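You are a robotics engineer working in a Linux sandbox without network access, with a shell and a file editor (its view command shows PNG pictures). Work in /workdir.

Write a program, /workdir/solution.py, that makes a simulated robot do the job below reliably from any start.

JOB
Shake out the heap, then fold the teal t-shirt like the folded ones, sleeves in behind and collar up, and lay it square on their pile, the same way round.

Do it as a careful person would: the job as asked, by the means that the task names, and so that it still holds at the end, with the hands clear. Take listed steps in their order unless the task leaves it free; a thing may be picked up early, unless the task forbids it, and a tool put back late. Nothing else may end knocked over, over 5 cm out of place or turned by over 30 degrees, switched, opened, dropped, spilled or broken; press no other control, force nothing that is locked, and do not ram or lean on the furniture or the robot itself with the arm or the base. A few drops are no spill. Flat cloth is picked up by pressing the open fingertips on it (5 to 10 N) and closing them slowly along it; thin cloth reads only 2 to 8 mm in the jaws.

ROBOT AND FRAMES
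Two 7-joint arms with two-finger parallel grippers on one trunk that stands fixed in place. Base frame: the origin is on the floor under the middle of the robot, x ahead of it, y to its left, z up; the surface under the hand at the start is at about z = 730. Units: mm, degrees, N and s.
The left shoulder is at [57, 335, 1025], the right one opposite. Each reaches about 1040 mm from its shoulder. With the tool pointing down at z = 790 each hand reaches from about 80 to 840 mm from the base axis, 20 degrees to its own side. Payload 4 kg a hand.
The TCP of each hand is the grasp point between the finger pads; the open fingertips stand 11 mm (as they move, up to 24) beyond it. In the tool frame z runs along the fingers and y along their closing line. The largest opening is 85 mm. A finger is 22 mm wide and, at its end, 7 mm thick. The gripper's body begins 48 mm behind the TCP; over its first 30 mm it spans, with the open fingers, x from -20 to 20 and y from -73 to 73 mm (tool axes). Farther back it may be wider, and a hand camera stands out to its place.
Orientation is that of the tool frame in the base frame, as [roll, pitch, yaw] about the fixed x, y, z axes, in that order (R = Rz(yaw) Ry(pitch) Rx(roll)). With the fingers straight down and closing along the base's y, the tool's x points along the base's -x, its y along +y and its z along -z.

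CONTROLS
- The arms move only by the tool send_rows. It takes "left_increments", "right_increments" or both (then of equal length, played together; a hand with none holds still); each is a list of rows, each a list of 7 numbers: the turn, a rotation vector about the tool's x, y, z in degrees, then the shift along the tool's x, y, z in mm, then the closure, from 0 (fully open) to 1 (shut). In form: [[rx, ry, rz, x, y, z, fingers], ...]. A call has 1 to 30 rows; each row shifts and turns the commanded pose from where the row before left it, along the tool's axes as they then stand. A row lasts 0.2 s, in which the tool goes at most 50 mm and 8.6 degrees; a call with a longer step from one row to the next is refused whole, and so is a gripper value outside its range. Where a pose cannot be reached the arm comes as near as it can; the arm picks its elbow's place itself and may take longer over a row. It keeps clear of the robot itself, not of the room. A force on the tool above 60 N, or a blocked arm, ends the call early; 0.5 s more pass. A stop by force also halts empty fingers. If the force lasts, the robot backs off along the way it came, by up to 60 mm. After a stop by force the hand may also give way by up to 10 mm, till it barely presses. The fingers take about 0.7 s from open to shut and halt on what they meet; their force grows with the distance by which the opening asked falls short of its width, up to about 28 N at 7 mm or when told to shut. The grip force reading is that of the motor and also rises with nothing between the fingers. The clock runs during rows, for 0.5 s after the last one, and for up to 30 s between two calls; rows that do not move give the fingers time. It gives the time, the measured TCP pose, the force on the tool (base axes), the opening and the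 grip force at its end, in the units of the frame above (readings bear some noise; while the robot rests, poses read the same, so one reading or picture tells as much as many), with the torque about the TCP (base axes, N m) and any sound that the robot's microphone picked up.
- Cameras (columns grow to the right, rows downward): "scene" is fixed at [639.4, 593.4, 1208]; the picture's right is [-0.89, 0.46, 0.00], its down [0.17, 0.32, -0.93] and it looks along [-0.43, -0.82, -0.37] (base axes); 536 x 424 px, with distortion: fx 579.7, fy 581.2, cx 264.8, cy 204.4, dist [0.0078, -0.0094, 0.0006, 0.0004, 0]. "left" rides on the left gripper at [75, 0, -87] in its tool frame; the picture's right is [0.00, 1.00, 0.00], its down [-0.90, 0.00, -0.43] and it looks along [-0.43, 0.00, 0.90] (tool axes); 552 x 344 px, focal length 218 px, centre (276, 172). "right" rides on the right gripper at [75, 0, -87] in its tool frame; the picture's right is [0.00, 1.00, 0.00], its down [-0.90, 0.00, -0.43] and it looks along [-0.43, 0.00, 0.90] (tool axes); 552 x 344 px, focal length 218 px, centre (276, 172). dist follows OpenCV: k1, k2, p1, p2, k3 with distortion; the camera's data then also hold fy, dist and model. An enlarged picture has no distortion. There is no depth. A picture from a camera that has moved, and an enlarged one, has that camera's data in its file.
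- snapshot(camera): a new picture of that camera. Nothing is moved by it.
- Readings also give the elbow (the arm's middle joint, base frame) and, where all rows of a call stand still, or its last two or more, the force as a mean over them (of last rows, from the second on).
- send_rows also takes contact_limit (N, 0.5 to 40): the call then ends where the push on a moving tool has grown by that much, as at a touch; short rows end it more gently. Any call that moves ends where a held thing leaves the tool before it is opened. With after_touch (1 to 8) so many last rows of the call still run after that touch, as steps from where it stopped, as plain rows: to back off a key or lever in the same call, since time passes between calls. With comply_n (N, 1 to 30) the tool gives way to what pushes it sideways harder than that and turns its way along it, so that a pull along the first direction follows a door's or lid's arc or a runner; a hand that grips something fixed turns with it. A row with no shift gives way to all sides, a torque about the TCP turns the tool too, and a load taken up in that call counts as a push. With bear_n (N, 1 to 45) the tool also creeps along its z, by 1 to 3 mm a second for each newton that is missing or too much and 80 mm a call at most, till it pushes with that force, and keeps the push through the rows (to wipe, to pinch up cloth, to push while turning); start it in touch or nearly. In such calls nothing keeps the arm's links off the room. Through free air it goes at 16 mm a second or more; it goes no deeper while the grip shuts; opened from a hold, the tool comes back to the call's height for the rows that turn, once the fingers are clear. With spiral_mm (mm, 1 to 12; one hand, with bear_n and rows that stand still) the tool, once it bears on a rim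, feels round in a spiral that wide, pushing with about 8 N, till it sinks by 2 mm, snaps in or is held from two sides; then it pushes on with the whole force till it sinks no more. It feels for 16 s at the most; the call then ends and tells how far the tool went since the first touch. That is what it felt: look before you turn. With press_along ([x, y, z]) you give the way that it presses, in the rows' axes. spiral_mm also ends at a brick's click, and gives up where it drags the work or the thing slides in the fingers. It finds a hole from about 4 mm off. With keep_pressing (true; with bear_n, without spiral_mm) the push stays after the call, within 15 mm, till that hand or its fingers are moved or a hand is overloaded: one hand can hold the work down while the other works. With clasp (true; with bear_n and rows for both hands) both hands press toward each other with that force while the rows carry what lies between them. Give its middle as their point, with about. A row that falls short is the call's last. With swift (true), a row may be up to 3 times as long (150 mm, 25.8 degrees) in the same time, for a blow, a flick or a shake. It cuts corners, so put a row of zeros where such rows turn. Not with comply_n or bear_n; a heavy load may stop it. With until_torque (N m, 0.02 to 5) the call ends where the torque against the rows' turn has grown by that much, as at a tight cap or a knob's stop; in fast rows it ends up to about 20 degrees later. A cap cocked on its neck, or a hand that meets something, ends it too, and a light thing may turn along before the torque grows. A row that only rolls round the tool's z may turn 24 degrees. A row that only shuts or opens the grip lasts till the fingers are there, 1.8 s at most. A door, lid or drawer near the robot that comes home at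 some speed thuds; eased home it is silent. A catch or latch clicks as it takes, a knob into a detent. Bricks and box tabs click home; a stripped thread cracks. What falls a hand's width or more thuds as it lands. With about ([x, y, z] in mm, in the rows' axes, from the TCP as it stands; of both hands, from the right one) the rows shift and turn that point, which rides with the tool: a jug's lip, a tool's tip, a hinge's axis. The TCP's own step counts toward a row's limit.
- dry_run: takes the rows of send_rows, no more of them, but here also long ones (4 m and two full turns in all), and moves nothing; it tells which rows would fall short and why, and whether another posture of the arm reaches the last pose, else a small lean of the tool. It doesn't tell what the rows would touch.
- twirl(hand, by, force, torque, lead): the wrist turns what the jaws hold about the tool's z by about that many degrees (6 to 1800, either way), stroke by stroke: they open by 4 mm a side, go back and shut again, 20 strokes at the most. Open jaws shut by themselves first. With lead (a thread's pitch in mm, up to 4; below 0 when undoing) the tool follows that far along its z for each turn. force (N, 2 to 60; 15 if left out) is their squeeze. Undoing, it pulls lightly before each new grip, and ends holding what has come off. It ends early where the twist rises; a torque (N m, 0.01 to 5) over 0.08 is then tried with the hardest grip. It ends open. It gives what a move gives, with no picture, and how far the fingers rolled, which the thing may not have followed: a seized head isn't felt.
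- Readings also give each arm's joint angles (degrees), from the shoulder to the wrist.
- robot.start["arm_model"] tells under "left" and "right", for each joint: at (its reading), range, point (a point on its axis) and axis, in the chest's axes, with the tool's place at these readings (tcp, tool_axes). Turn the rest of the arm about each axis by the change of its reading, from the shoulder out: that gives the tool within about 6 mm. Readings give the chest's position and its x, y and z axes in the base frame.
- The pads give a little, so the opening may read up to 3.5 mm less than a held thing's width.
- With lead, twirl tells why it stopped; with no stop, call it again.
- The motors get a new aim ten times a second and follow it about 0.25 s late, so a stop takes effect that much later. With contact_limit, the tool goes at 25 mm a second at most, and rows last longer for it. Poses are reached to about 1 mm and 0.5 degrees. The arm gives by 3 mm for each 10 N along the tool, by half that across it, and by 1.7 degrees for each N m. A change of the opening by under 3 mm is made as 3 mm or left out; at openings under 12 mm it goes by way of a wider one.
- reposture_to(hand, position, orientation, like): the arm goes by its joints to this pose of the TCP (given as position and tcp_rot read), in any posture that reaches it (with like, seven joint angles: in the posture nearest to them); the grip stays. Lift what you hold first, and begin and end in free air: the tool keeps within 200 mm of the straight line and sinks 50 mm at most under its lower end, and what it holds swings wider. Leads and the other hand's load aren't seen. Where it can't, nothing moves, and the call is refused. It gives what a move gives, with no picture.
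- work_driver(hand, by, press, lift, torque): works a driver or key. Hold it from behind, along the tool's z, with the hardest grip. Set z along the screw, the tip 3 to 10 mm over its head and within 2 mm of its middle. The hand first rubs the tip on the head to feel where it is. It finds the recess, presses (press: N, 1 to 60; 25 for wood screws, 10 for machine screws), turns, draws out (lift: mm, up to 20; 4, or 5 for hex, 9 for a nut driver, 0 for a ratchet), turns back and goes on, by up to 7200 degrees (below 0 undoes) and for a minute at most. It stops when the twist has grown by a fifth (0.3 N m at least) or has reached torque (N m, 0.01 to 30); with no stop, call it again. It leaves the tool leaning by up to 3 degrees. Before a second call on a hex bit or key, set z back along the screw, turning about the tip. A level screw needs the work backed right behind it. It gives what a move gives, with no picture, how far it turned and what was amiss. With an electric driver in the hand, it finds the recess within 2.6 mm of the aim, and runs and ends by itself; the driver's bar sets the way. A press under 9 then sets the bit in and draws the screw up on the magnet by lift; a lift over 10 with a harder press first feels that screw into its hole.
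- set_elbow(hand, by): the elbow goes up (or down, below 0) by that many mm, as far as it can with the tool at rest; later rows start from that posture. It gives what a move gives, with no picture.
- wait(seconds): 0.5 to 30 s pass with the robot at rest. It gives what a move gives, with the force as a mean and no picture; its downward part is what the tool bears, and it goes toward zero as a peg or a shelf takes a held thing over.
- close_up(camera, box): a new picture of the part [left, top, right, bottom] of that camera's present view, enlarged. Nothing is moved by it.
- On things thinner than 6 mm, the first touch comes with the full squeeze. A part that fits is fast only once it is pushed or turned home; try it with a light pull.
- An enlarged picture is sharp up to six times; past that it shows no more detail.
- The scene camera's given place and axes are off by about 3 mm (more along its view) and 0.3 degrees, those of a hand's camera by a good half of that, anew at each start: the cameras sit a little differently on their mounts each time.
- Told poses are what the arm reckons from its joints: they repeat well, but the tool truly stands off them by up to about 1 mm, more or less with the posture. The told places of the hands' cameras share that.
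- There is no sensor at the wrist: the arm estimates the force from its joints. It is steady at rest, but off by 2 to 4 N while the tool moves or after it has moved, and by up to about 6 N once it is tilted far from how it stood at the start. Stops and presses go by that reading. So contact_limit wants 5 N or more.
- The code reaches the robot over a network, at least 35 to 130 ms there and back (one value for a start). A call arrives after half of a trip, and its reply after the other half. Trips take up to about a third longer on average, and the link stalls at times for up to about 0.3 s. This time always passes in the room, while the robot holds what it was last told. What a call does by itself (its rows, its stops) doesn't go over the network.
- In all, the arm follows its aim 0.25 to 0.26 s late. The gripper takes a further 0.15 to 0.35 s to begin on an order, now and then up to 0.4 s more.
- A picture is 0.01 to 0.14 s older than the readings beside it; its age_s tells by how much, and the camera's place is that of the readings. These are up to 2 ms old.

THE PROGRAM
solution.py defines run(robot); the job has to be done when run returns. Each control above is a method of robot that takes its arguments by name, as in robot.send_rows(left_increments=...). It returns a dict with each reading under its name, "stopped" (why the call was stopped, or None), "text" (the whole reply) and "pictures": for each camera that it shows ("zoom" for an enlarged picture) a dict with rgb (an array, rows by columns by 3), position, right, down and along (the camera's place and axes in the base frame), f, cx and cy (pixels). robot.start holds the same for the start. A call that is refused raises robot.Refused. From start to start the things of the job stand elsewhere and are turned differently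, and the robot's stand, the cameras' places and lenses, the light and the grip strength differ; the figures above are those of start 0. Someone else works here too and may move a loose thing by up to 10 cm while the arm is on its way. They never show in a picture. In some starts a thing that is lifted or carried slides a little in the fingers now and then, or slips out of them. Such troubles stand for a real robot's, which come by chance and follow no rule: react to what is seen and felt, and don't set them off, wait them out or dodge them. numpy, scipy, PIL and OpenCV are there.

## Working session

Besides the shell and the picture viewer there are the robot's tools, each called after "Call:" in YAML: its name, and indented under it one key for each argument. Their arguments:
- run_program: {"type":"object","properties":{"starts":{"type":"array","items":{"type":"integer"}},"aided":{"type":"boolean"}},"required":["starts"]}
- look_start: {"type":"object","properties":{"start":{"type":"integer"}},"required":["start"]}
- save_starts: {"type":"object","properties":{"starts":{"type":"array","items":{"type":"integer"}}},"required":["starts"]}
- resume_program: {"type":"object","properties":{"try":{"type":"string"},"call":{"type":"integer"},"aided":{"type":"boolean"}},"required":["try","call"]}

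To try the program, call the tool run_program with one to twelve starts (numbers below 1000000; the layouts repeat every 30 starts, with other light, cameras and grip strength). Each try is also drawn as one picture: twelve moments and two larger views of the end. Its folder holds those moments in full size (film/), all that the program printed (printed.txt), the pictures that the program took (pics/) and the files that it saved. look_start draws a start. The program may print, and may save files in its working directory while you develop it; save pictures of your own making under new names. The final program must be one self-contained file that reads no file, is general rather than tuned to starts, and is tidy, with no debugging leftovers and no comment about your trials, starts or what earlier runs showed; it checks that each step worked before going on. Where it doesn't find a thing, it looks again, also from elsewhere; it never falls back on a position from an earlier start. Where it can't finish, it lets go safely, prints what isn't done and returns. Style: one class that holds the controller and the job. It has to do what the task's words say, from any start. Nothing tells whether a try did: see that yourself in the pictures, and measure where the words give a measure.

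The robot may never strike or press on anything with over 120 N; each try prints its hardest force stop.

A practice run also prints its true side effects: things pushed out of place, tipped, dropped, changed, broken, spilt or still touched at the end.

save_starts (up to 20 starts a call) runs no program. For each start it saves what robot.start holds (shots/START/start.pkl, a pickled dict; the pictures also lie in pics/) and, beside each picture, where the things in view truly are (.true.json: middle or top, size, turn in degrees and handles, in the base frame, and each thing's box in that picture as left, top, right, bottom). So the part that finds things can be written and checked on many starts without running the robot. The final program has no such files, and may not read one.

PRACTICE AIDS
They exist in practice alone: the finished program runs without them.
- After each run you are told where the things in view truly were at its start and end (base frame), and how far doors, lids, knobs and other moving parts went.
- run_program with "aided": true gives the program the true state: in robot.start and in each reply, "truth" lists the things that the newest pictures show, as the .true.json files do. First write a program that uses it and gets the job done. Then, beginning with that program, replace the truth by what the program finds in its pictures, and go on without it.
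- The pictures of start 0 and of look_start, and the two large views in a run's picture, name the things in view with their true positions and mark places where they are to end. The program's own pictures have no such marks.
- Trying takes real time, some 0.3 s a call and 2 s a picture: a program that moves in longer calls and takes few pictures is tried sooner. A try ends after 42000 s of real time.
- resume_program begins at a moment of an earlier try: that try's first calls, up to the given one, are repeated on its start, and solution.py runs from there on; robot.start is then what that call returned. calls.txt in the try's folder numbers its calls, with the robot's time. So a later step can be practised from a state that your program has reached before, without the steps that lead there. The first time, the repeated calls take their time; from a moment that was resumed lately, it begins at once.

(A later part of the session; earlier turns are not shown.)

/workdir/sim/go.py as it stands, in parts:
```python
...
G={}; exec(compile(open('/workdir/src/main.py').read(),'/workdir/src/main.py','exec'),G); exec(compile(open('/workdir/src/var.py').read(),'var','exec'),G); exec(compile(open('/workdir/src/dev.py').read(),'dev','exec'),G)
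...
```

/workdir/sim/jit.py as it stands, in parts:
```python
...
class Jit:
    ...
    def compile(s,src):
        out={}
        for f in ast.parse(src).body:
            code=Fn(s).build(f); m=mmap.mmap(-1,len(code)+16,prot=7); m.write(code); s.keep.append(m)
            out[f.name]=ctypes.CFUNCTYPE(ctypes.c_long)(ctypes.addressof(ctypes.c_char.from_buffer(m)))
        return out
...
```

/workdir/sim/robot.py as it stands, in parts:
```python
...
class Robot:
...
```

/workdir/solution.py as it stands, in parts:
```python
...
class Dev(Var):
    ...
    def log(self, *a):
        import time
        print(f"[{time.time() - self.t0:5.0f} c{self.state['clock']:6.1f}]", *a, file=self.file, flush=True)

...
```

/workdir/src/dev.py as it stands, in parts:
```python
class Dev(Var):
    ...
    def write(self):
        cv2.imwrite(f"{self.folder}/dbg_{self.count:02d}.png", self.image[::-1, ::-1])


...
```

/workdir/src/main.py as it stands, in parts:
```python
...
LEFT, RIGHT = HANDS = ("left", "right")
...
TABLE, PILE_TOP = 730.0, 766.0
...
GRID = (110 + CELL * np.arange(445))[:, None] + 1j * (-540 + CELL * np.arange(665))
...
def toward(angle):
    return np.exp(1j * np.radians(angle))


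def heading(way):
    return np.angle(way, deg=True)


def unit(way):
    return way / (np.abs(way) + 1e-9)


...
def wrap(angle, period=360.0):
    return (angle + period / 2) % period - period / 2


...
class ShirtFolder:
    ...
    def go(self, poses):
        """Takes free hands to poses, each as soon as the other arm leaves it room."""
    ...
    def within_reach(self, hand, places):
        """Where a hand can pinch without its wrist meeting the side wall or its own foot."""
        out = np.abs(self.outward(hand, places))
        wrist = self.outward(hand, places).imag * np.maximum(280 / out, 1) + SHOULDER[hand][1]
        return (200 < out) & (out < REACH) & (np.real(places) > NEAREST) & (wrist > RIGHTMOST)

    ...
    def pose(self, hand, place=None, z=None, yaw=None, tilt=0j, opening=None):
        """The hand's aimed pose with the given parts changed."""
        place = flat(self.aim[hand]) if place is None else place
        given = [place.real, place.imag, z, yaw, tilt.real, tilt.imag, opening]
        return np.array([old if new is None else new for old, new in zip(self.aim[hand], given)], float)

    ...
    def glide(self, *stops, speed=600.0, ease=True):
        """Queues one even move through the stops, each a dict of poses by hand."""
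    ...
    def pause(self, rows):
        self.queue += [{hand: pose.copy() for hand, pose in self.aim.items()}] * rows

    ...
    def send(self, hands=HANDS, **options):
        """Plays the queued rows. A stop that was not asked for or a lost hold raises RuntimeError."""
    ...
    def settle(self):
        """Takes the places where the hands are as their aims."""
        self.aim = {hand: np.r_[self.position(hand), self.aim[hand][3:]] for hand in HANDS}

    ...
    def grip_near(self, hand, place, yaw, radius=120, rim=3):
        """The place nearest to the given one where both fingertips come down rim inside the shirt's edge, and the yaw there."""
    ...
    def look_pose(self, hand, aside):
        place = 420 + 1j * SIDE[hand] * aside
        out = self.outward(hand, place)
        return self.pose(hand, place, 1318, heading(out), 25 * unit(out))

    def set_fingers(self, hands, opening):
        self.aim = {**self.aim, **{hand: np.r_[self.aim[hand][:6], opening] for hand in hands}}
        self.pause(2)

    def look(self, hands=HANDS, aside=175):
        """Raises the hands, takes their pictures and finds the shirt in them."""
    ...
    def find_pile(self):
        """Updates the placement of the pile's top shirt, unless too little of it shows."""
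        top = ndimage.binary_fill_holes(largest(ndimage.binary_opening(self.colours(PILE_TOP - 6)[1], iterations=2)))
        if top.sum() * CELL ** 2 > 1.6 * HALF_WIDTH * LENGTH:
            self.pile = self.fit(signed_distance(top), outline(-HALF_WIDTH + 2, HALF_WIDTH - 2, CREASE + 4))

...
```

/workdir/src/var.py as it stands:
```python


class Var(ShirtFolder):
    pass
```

View /workdir/tmp/b.png

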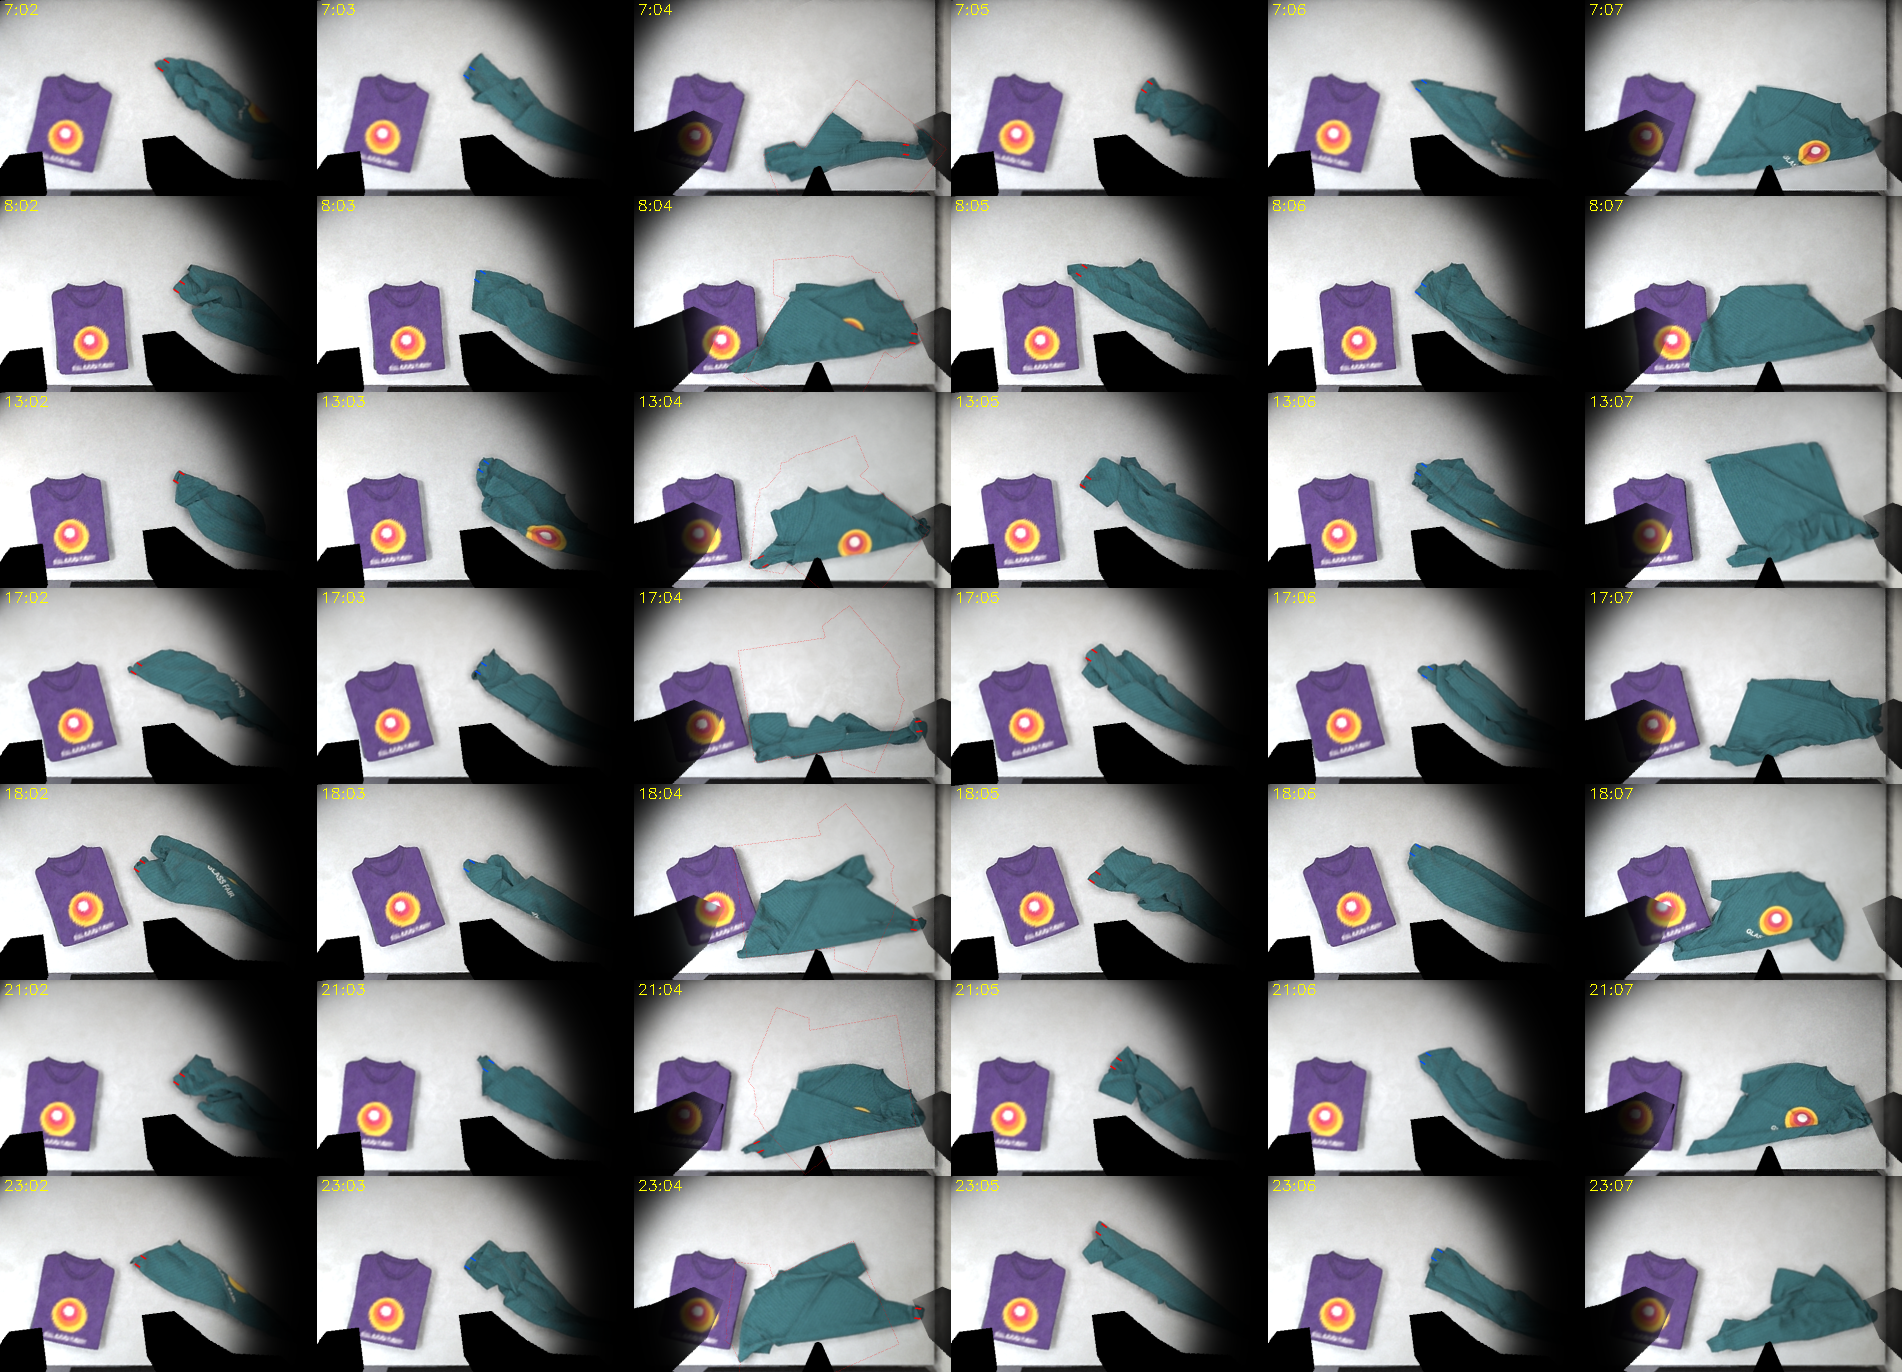

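View /workdir/tmp/c.png

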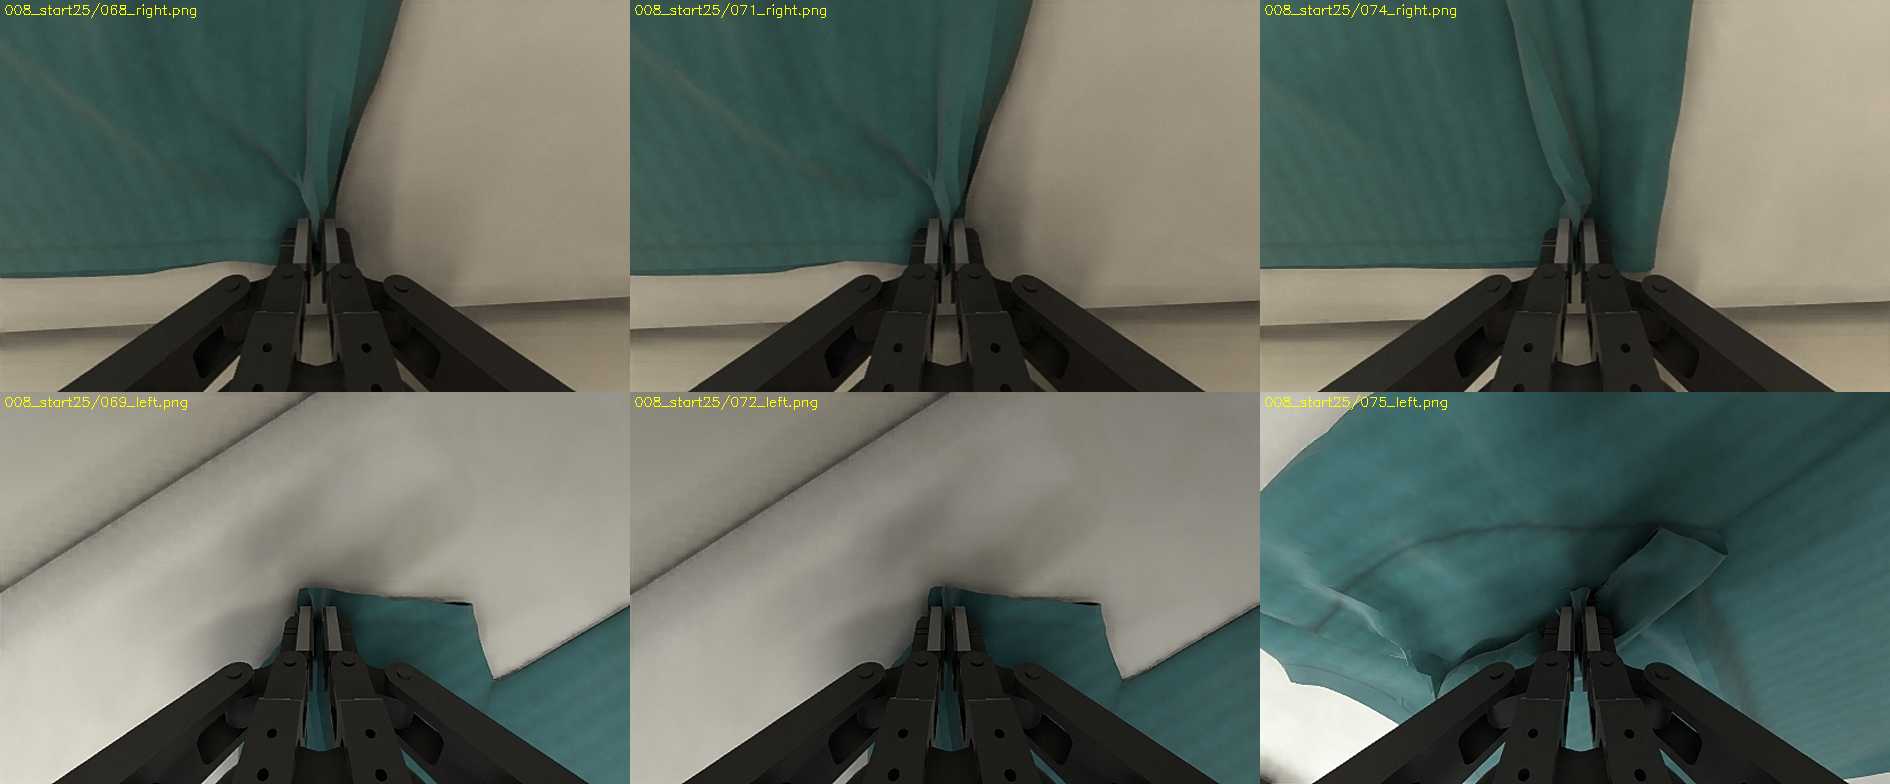

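```bash
cd /workdir; python3 - <<'E'
import re,glob
rows=[]
for d in sorted(glob.glob('runs/008_*')):
    prev=None
    for l in open(d+'/log.txt'):
        m=re.match(r'\[ *(\d+) c *([\d.]+)\] (.*)',l)
        if not m: continue
        t,c=int(m[1]),float(m[2])
        if 'bear_n' in l:
            hs=re.findall(r'\| (\w) \d+,-?\d+,(\d+) e\S+ F\S+ w([\d.]+) g(\d+)',l); hs=[h for h in hs if int(h[1])<800]
            rows.append(f"{m[3].split()[1]}r {c-prev[1]:.1f}s/{t-prev[0]} "+' '.join(f'z{int(h[1])-700}w{h[2]}g{h[3]}' for h in hs))
        prev=t,c
    rows.append('\n')
print(' | '.join(rows))
E
sed -n 1,30p runs/008_start14/calls.txt | cut -c1-200; grep -a "!!" runs/008_*/log.txt | cut -d'!' -f3- | sed 's/[0-9.]\+/N/g' | sort | uniq -c | sort -rn | cut -c1-260 | head -20; grep -n "bear_n" -B8 -A3 runs/006_start0/solution.py | head -60
```

```text
8r 3.2s/260 z64w6.8g14 | 8r 8.2s/436 z59w7.2g6 | 5r 2.2s/108 z59w5.2g23 | 8r 8.2s/476 z56w5.2g3 | 5r 6.4s/352 z56w4.0g8 | 8r 8.4s/441 z58w4.0g23 z57w6.8g3 | 5r 6.4s/330 z58w4.0g23 z57w4.0g5 | 10r 9.2s/530 z57w5.6g3 z59w6.4g4 | 5r 1.6s/84 z57w3.6g23 z59w4.4g23 | 
 | 8r 3.9s/293 z62w8.0g22 | 8r 8.4s/448 z58w7.2g4 | 5r 2.7s/148 z58w4.0g24 | 8r 4.0s/254 z59w5.6g17 | 8r 3.3s/165 z58w8.0g20 | 8r 7.7s/360 z58w5.2g4 | 5r 2.8s/136 z58w3.6g24 | 8r 8.2s/541 z58w6.4g4 | 5r 2.4s/129 z58w4.8g24 | 
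 | 8r 3.5s/247 z58w2.7g30 | 8r 7.1s/417 z58w5.7g3 | 5r 2.0s/107 z58w4.5g11 | 8r 4.1s/216 z57w2.1g32 | 8r 7.7s/416 z56w4.5g5 z59w6.3g10 | 5r 6.3s/402 z56w3.3g36 z58w6.3g13 | 9r 8.4s/753 z58w3.9g36 z57w4.5g8 | 5r 1.9s/112 z58w3.9g36 z57w3.6g36 | 
 | 8r 4.0s/265 z59w2.3g23 | 8r 5.0s/251 z58w3.0g23 | 8r 3.4s/212 z58w5.3g14 | 8r 8.4s/447 z56w4.2g23 z57w6.5g4 | 5r 6.4s/369 z56w4.2g23 z57w5.3g6 | 9r 8.2s/772 z60w6.1g3 z58w4.9g2 | 5r 6.4s/471 z60w2.7g22 z58w3.0g4 | 
 | 8r 8.0s/521 z59w5.9g6 | 5r 2.1s/144 z58w3.8g39 | 8r 8.0s/331 z58w5.9g10 | 5r 2.5s/127 z58w3.8g39 | 8r 7.9s/489 z61w6.6g6 | 5r 6.4s/435 z61w5.2g6 | 8r 7.9s/434 z60w4.5g10 | 5r 2.0s/186 z60w3.1g38 | 9r 8.4s/454 z58w3.5g13 | 5r 1.9s/99 z58w3.5g39 | 8r 4.4s/304 z57w4.9g38 | 
 | 8r 7.9s/546 z59w3.2g10 | 5r 2.0s/115 z59w2.9g21 | 8r 8.0s/444 z59w6.8g5 | 5r 2.5s/137 z59w4.0g32 | 8r 8.1s/405 z56w6.4g6 | 5r 6.4s/374 z56w5.2g8 | 8r 3.9s/226 z59w6.8g28 | 8r 7.6s/644 z57w5.2g4 | 5r 1.9s/129 z56w3.6g32 | 8r 7.6s/351 z57w6.0g6 | 5r 2.5s/104 z57w4.4g32 | 
 | 8r 3.5s/312 z63w5.9g20 | 8r 7.8s/429 z59w6.6g9 | 5r 2.5s/137 z59w5.2g29 | 8r 7.9s/467 z57w8.4g10 | 5r 6.4s/356 z57w8.0g11 | 8r 7.9s/431 z57w8.0g14 | 8r 8.4s/676 z56w6.6g4 | 5r 2.3s/152 z56w3.5g29 | 8r 8.1s/370 z56w5.2g3 | 5r 2.0s/74 z56w3.5g30 | 
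 | 8r 8.2s/552 z58w7.6g7 | 5r 2.5s/165 z59w4.9g27 | 8r 8.4s/430 z58w7.9g8 | 5r 6.3s/363 z58w6.8g13 | 8r 8.6s/441 z57w6.8g7 | 5r 1.9s/109 z57w3.6g27 | 8r 7.9s/384 z59w7.2g3 | 5r 6.4s/579 z59w5.2g7 | 9r 8.0s/413 z58w5.6g3 | 5r 6.3s/308 z58w4.3g8 | 8r 8.1s/192 z59w6.8g5 | 5r 2.6s/66 z59w4.9g27 | 
 | 8r 8.2s/531 z58w3.6g8 | 5r 2.1s/129 z58w2.4g35 | 8r 8.2s/520 z59w7.2g14 | 8r 7.8s/428 z56w4.8g6 | 5r 2.0s/113 z56w3.6g36 | 8r 5.2s/289 z58w4.4g36 z56w4.0g36 | 9r 8.6s/523 z59w4.8g9 z56w4.8g11 | 5r 2.8s/164 z59w3.6g36 z56w4.0g36 | 
 | 8r 3.1s/293 z69w8.5g22 | 8r 4.2s/219 z58w4.5g22 | 8r 5.5s/319 z56w3.2g22 | 8r 8.3s/497 z56w6.0g3 z60w7.5g4 | 5r 6.4s/402 z56w5.5g5 z60w5.5g16 | 9r 8.1s/671 z58w2.5g10 z60w7.2g3 | 5r 2.0s/150 z58w2.5g22 z60w3.2g22 | 
 | 8r 7.7s/666 z67w6.7g18 | 8r 8.0s/344 z58w5.6g6 | 5r 6.3s/302 z59w4.0g11 | 8r 8.1s/474 z58w8.3g9 | 5r 6.4s/381 z58w8.0g10 | 8r 3.7s/245 z62w7.7g37 | 8r 4.2s/299 z58w4.5g39 | 8r 3.7s/160 z56w4.8g38 | 
 | 8r 3.6s/308 z62w8.1g18 | 8r 8.1s/433 z58w8.4g7 | 5r 6.4s/324 z58w8.1g9 | 8r 5.2s/281 z56w3.5g25 | 8r 7.9s/499 z61w6.8g9 | 5r 6.4s/356 z60w6.5g11 | 9r 4.6s/211 z59w4.3g25 | 8r 8.4s/416 z58w7.3g6 | 5r 2.3s/102 z58w4.9g26 | 

1 7.9 s reposture_to
2 16.7 s reposture_to
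3 16.8 s snapshot
4 16.8 s snapshot
5 17.1 s snapshot
6 19.0 s reposture_to
7 22.1 s reposture_to
8 23.4 s send_rows
9 26.9 s send_rows
10 35.0 s send_rows
11 35.1 s snapshot
12 37.3 s send_rows
13 42.1 s reposture_to
14 43.5 s send_rows
15 50.6 s send_rows
16 52.6 s send_rows
17 59.5 s send_rows
18 59.5 s snapshot
19 64.3 s reposture_to
20 65.8 s send_rows
21 69.9 s send_rows
22 72.5 s send_rows
23 76.2 s send_rows
24 84.0 s send_rows
25 87.3 s reposture_to
26 92.4 s reposture_to
27 93.8 s send_rows
28 93.9 s snapshot
29 94.0 s snapshot
30 94.2 s snapshot
     12  stopped in row N (left hand): the force on the tool changed by as much as was asked; the commanded pose now lies on the row's line, as far along as the tool got
      9  stopped in row N (right hand): the force on the tool changed by as much as was asked; the commanded pose now lies on the row's line, as far along as the tool got
208-        g = 1 - width / 85
209-        lean = self.least_lean(hand, np.array([*p[:2], TABLE + 60]))
210-        here = self.position(hand)
211-        path = [self.pose(hand, [*p[:2], TABLE + clear + 60], yaw, lean, grip=g), self.pose(hand, [*p[:2], TABLE + 50], yaw, lean, grip=g)]
212-        self.move(**{hand: path}, tag='above')
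213-        self.move(**{hand: self.pose(hand, [*p[:2], TABLE + (32 if width < 70 else 22)], yaw, lean)}, speed=100, tag='near')
214-        q = self.aim[hand].copy()
215-        q[:3] = self.position(hand)
216:        self.play({hand: np.array([q] * 4)}, bear_n=force)
217-        self.log('pressed')
218-        q[:3] = self.position(hand)
219-        s = np.array([q] * 8)
220-        s[:, 6] = np.minimum(1, np.linspace(g, 1 + (1 - g) / 7, 9)[1:])
221:        self.play({hand: s}, bear_n=force)
222-        self.log('closed')
223-
224-    def job(self):
```

```bash
cd /workdir; cat > tmp/t9.py <<'E'


def run(robot):
    import time
    if robot.start["clock"] > 1:
        open("log.txt", "a").write(f"resumed at {time.ctime()} keys {list(robot.start)}\n")
        print("resumed", time.ctime(), list(robot.start))
        return
    job = Dev(robot)
    job.log(time.ctime())
    seed = int(abs(robot.start["right_position"][0] * 10 + robot.start["left_position"][1] * 70))
    jitter, jaw = ((0.5, 40), (1.2, 40), (0.5, 28), (1.2, 28))[np.random.RandomState(seed).randint(4)]
    job.log("variant", jitter, jaw)
    job.look()
    job.find_pile()
    middle = GRID[job.shirt].mean()
    cloth = GRID[job.shirt & (job.distance < -12) & job.within_reach(RIGHT, GRID)]
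    tip = cloth[np.argmax(np.abs(cloth - middle))]
    place, yaw = job.grip_near(RIGHT, tip, heading(middle - tip), 400)
    yaw = wrap(yaw, 180)
    job.go({LEFT: job.look_pose(LEFT, 380)})
    job.go({RIGHT: job.pose(RIGHT, place, TABLE + 156, yaw, opening=jaw)})

    def rows(openings, z=None):
        base = job.aim[RIGHT].copy()
        for step, opening in enumerate(openings):
            shift = jitter / 2 * (-1) ** step * toward(yaw)
            job.aim = {**job.aim, RIGHT: np.r_[base[0] + shift.real, base[1] + shift.imag, base[2], base[3:6], opening]}
            job.pause(1)

    job.glide({RIGHT: job.pose(RIGHT, place, TABLE + 7, yaw, opening=jaw)}, speed=300)
    job.send()
    job.settle()
    rows([jaw, jaw, .7 * jaw, .4 * jaw, 0, 0, 0])
    job.send([RIGHT], bear_n=8)
    job.settle()
    rows([job.state["right_grip_width"] + 5] * 2 + [0, 0, 0])
    job.send([RIGHT], bear_n=8)
    job.settle()
    other = place + 150 * unit(place - middle)
    other = complex(max(other.real, 250), np.clip(other.imag, -330, 150))
    job.glide({RIGHT: job.pose(RIGHT, place, TABLE + 120)}, {RIGHT: job.pose(RIGHT, other, TABLE + 20)}, speed=450)
    job.send()
    job.set_fingers([RIGHT], jaw)
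    job.glide({RIGHT: job.pose(RIGHT, z=TABLE + 45)}, speed=300, ease=False)
    other += 35 * unit(middle - place)
    job.glide({RIGHT: job.pose(RIGHT, other)}, speed=300, ease=False)
    job.glide({RIGHT: job.pose(RIGHT, other, TABLE - 0.5)}, speed=300, ease=False)
    rows([jaw, .7 * jaw, .4 * jaw, 0, 0, 0])
    job.send()
    job.glide({RIGHT: job.pose(RIGHT, z=TABLE + 100)}, speed=450, ease=False)
    job.send()
    job.log("end", time.ctime())
E
cat src/main.py src/var.py src/dev.py tmp/t9.py > solution.py; cd sim; python3 - <<'E'
import os
from go import *
exec(compile(open('/workdir/tmp/t9.py').read(),'t9','exec'),G)
G['Dev'].folder='/workdir/tmp/sim/0'; open('/workdir/tmp/sim/0/log.txt','w')
G['run'](Robot(0)); print(os.popen('cut -c1-20,95-200 /workdir/tmp/sim/0/log.txt | tail -8').read())
E
```

```text
[    1 c  24.1] went-1 | r 320,6,910 e0,0,0 F-1,2,2 w85.0 g0 q55,24,4,103,-2,53,-44 el-2,3,2
[    1 c  25.5] sent| r 320,6,761 e0,0,0 F-0,-2,1 w40.0 g0 q54,40,3,111,-4,29,-43 el-0,4,2
[    2 c  27.6] sent,2,-1 | r 321,6,759 e0,0,-2 F2,-2,7 w7.0 g20 q54,40,3,111,-4,29,-43 el-0,4,2
[    4 c  29.2] sent,2,-1 | r 321,6,759 e0,-0,0 F1,-1,11 w7.0 g20 q54,41,3,111,-4,29,-43 el-0,4,2
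[    6 c  30.6] sent r 250,-12,774 e0,-0,0 F0,-1,-1 w7.0 g20 q61,35,3,121,-4,24,-49 el-0,4,1
[    9 c  33.5] sent-1 | r 284,-8,759 e0,0,5 F2,2,8 w7.0 g20 q57,39,2,117,-4,24,-46 el1,4,2
[   10 c  34.5] sent r 284,-8,854 e-0,-0,0 F0,2,-7 w7.0 g20 q58,26,4,113,-3,41,-46 el-2,3,2
[   10 c  34.5] end 
```

Call:
run_program:
  starts: [30,31,32,33,34,35,36,37]
  aided: true

```text
start 30: the program ran to its end; ended at 34 s after 12 calls; force stops 0; side effects: fair tee is still touched; picture: runs/009_start30/film.png
truly, at the start (base frame, mm): teal t-shirt middle [446.0, 8.0, 774.0], its own corners (two of the hem, then the upper outer ends) [[540.0, 15.0, 733.0], [436.0, -11.0, 732.0], [527.0, 133.0, 742.0], [515.0, -52.0, 731.0]], the middle of its top edge [337.0, 39.0, 734.0], 12% lying open; folded purple t-shirt middle [466.0, 400.0, 759.0], turned -86.0 degrees; folded grey t-shirt middle [482.0, 408.0, 739.0], turned -89.0 degrees
truly, at the end (base frame, mm): teal t-shirt middle [467.0, 18.0, 778.0], its own corners (two of the hem, then the upper outer ends) [[546.0, 13.0, 732.0], [439.0, -4.0, 732.0], [600.0, 154.0, 829.0], [515.0, -54.0, 731.0]], the middle of its top edge [348.0, 64.0, 735.0], 13% lying open; folded purple t-shirt middle [466.0, 400.0, 759.0], turned -86.0 degrees; folded grey t-shirt middle [482.0, 408.0, 739.0], turned -89.0 degrees

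start 31: the program ran to its end; ended at 38 s after 12 calls; force stops 0; side effects: fair tee is still touched; picture: runs/009_start31/film.png
truly, at the start (base frame, mm): teal t-shirt middle [430.0, 28.0, 784.0], its own corners (two of the hem, then the upper outer ends) [[348.0, 67.0, 732.0], [373.0, 50.0, 732.0], [342.0, -20.0, 756.0], [353.0, -13.0, 731.0]], the middle of its top edge [460.0, 19.0, 817.0], 10% lying open; folded purple t-shirt middle [446.0, 415.0, 759.0], turned -86.0 degrees; folded grey t-shirt middle [461.0, 424.0, 739.0], turned -88.0 degrees
truly, at the end (base frame, mm): teal t-shirt middle [412.0, 32.0, 771.0], its own corners (two of the hem, then the upper outer ends) [[265.0, 164.0, 733.0], [334.0, 49.0, 732.0], [331.0, -42.0, 764.0], [323.0, -25.0, 742.0]], the middle of its top edge [502.0, -19.0, 754.0], 17% lying open; folded purple t-shirt middle [446.0, 415.0, 759.0], turned -86.0 degrees; folded grey t-shirt middle [461.0, 424.0, 739.0], turned -88.0 degrees

start 32: the program ran to its end; ended at 33 s after 12 calls; force stops 0; side effects: fair tee is still touched; picture: runs/009_start32/film.png
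truly, at the start (base frame, mm): teal t-shirt middle [430.0, 53.0, 774.0], its own corners (two of the hem, then the upper outer ends) [[336.0, 45.0, 733.0], [440.0, 71.0, 732.0], [349.0, -73.0, 742.0], [361.0, 112.0, 731.0]], the middle of its top edge [539.0, 21.0, 734.0], 12% lying open; folded purple t-shirt middle [512.0, 457.0, 759.0], turned -95.0 degrees; folded grey t-shirt middle [529.0, 454.0, 739.0], turned -97.0 degrees
truly, at the end (base frame, mm): teal t-shirt middle [403.0, 12.0, 776.0], its own corners (two of the hem, then the upper outer ends) [[335.0, 45.0, 732.0], [439.0, 54.0, 732.0], [294.0, -196.0, 828.0], [361.0, 113.0, 731.0]], the middle of its top edge [530.0, -21.0, 735.0], 15% lying open

start 33: the program ran to its end; ended at 39 s after 12 calls; force stops 0; side effects: fair tee is still touched; picture: runs/009_start33/film.png
truly, at the start (base frame, mm): teal t-shirt middle [446.0, 32.0, 784.0], its own corners (two of the hem, then the upper outer ends) [[528.0, -7.0, 732.0], [503.0, 11.0, 732.0], [534.0, 80.0, 756.0], [523.0, 73.0, 731.0]], the middle of its top edge [416.0, 42.0, 817.0], 10% lying open; folded purple t-shirt middle [389.0, 443.0, 759.0], turned -89.0 degrees; folded grey t-shirt middle [406.0, 448.0, 739.0], turned -91.0 degrees
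truly, at the end (base frame, mm): teal t-shirt middle [479.0, -4.0, 767.0], its own corners (two of the hem, then the upper outer ends) [[620.0, -101.0, 732.0], [561.0, -37.0, 732.0], [564.0, 88.0, 764.0], [578.0, 48.0, 740.0]], the middle of its top edge [385.0, 78.0, 750.0], 20% lying open

start 34: the program ran to its end; ended at 33 s after 12 calls; force stops 0; side effects: fair tee is still touched; picture: runs/009_start34/film.png
truly, at the start (base frame, mm): teal t-shirt middle [446.0, 7.0, 774.0], its own corners (two of the hem, then the upper outer ends) [[540.0, 15.0, 733.0], [436.0, -11.0, 732.0], [527.0, 133.0, 742.0], [515.0, -52.0, 731.0]], the middle of its top edge [337.0, 39.0, 734.0], 12% lying open; folded purple t-shirt middle [419.0, 481.0, 759.0], turned -91.0 degrees; folded grey t-shirt middle [436.0, 483.0, 739.0], turned -93.0 degrees
truly, at the end (base frame, mm): teal t-shirt middle [469.0, 18.0, 779.0], its own corners (two of the hem, then the upper outer ends) [[545.0, 14.0, 732.0], [438.0, 1.0, 732.0], [595.0, 146.0, 837.0], [515.0, -53.0, 731.0]], the middle of its top edge [353.0, 69.0, 735.0], 12% lying open; folded purple t-shirt middle [419.0, 481.0, 759.0], turned -91.0 degrees; folded grey t-shirt middle [436.0, 483.0, 739.0], turned -93.0 degrees

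start 35: the program ran to its end; ended at 33 s after 12 calls; force stops 0; side effects: fair tee is still touched; picture: runs/009_start35/film.png
truly, at the start (base frame, mm): teal t-shirt middle [430.0, 53.0, 774.0], its own corners (two of the hem, then the upper outer ends) [[336.0, 45.0, 733.0], [440.0, 71.0, 732.0], [349.0, -73.0, 742.0], [361.0, 112.0, 731.0]], the middle of its top edge [539.0, 21.0, 734.0], 12% lying open; folded purple t-shirt middle [476.0, 394.0, 759.0], turned -108.0 degrees; folded grey t-shirt middle [490.0, 402.0, 739.0], turned -111.0 degrees
truly, at the end (base frame, mm): teal t-shirt middle [404.0, 13.0, 775.0], its own corners (two of the hem, then the upper outer ends) [[335.0, 45.0, 732.0], [439.0, 56.0, 732.0], [295.0, -189.0, 817.0], [361.0, 113.0, 731.0]], the middle of its top edge [531.0, -10.0, 735.0], 15% lying open

start 36: the program ran to its end; ended at 42 s after 12 calls; force stops 0; side effects: fair tee is still touched; picture: runs/009_start36/film.png
truly, at the start (base frame, mm): teal t-shirt middle [430.0, 28.0, 784.0], its own corners (two of the hem, then the upper outer ends) [[348.0, 67.0, 732.0], [373.0, 50.0, 732.0], [342.0, -20.0, 756.0], [353.0, -13.0, 731.0]], the middle of its top edge [460.0, 19.0, 817.0], 10% lying open; folded purple t-shirt middle [457.0, 441.0, 759.0], turned -76.0 degrees; folded grey t-shirt middle [469.0, 452.0, 739.0], turned -78.0 degrees
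truly, at the end (base frame, mm): teal t-shirt middle [417.0, 26.0, 768.0], its own corners (two of the hem, then the upper outer ends) [[289.0, 139.0, 732.0], [339.0, 43.0, 732.0], [334.0, -46.0, 762.0], [331.0, -27.0, 738.0]], the middle of its top edge [504.0, -25.0, 754.0], 18% lying open; folded purple t-shirt middle [457.0, 441.0, 759.0], turned -76.0 degrees; folded grey t-shirt middle [469.0, 452.0, 739.0], turned -78.0 degrees

start 37: the program ran to its end; ended at 39 s after 12 calls; force stops 0; side effects: fair tee is still touched; picture: runs/009_start37/film.png
truly, at the start (base frame, mm): teal t-shirt middle [430.0, 28.0, 784.0], its own corners (two of the hem, then the upper outer ends) [[348.0, 67.0, 732.0], [373.0, 50.0, 732.0], [342.0, -20.0, 756.0], [353.0, -13.0, 731.0]], the middle of its top edge [460.0, 19.0, 817.0], 10% lying open; folded purple t-shirt middle [463.0, 459.0, 759.0], turned -103.0 degrees; folded grey t-shirt middle [478.0, 464.0, 739.0], turned -106.0 degrees
truly, at the end (base frame, mm): teal t-shirt middle [398.0, -11.0, 773.0], its own corners (two of the hem, then the upper outer ends) [[347.0, 68.0, 732.0], [372.0, 51.0, 732.0], [226.0, -146.0, 768.0], [342.0, -3.0, 731.0]], the middle of its top edge [360.0, -80.0, 802.0], 14% lying open
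```

Call:
resume_program:
  try: "008_start14"
  call: 8
  aided: true

```text
start 14: the program ran to its end; ended at 23 s after 0 calls; force stops 0; side effects: fair tee is still touched; picture: runs/010_start14/film.png
truly, at the start (base frame, mm): teal t-shirt middle [430.0, 53.0, 774.0], its own corners (two of the hem, then the upper outer ends) [[336.0, 45.0, 733.0], [440.0, 71.0, 732.0], [349.0, -72.0, 742.0], [361.0, 112.0, 731.0]], the middle of its top edge [539.0, 21.0, 734.0], 12% lying open; folded purple t-shirt middle [507.0, 475.0, 759.0], turned -70.0 degrees; folded grey t-shirt middle [517.0, 480.0, 739.0], turned -72.0 degrees
truly, at the end (base frame, mm): teal t-shirt middle [430.0, 53.0, 774.0], its own corners (two of the hem, then the upper outer ends) [[336.0, 45.0, 733.0], [440.0, 71.0, 732.0], [349.0, -75.0, 741.0], [361.0, 112.0, 731.0]], the middle of its top edge [539.0, 21.0, 734.0], 12% lying open
resumed Tue Dec 29 23:24:49 2026 ['stopped', 'text', 'clock', 'left_position', 'left_tcp_rot', 'left_wrist_force', 'left_ft_torque', 'left_grip_width', 'left_finger_force', 'left_joint angles', 'left_elbow', 'right_position', 'right_tcp_rot', 'right_wrist_force', 'right_ft_torque', 'right_grip_width', 'right_finger_force', 'right_joint angles', 'right_elbow', "left joints allow a turn about the tool's z of", "right joints allow a turn about the tool's z of", 'chest position', 'chest axes', 'truth', 'pictures', 'arm_model']
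```

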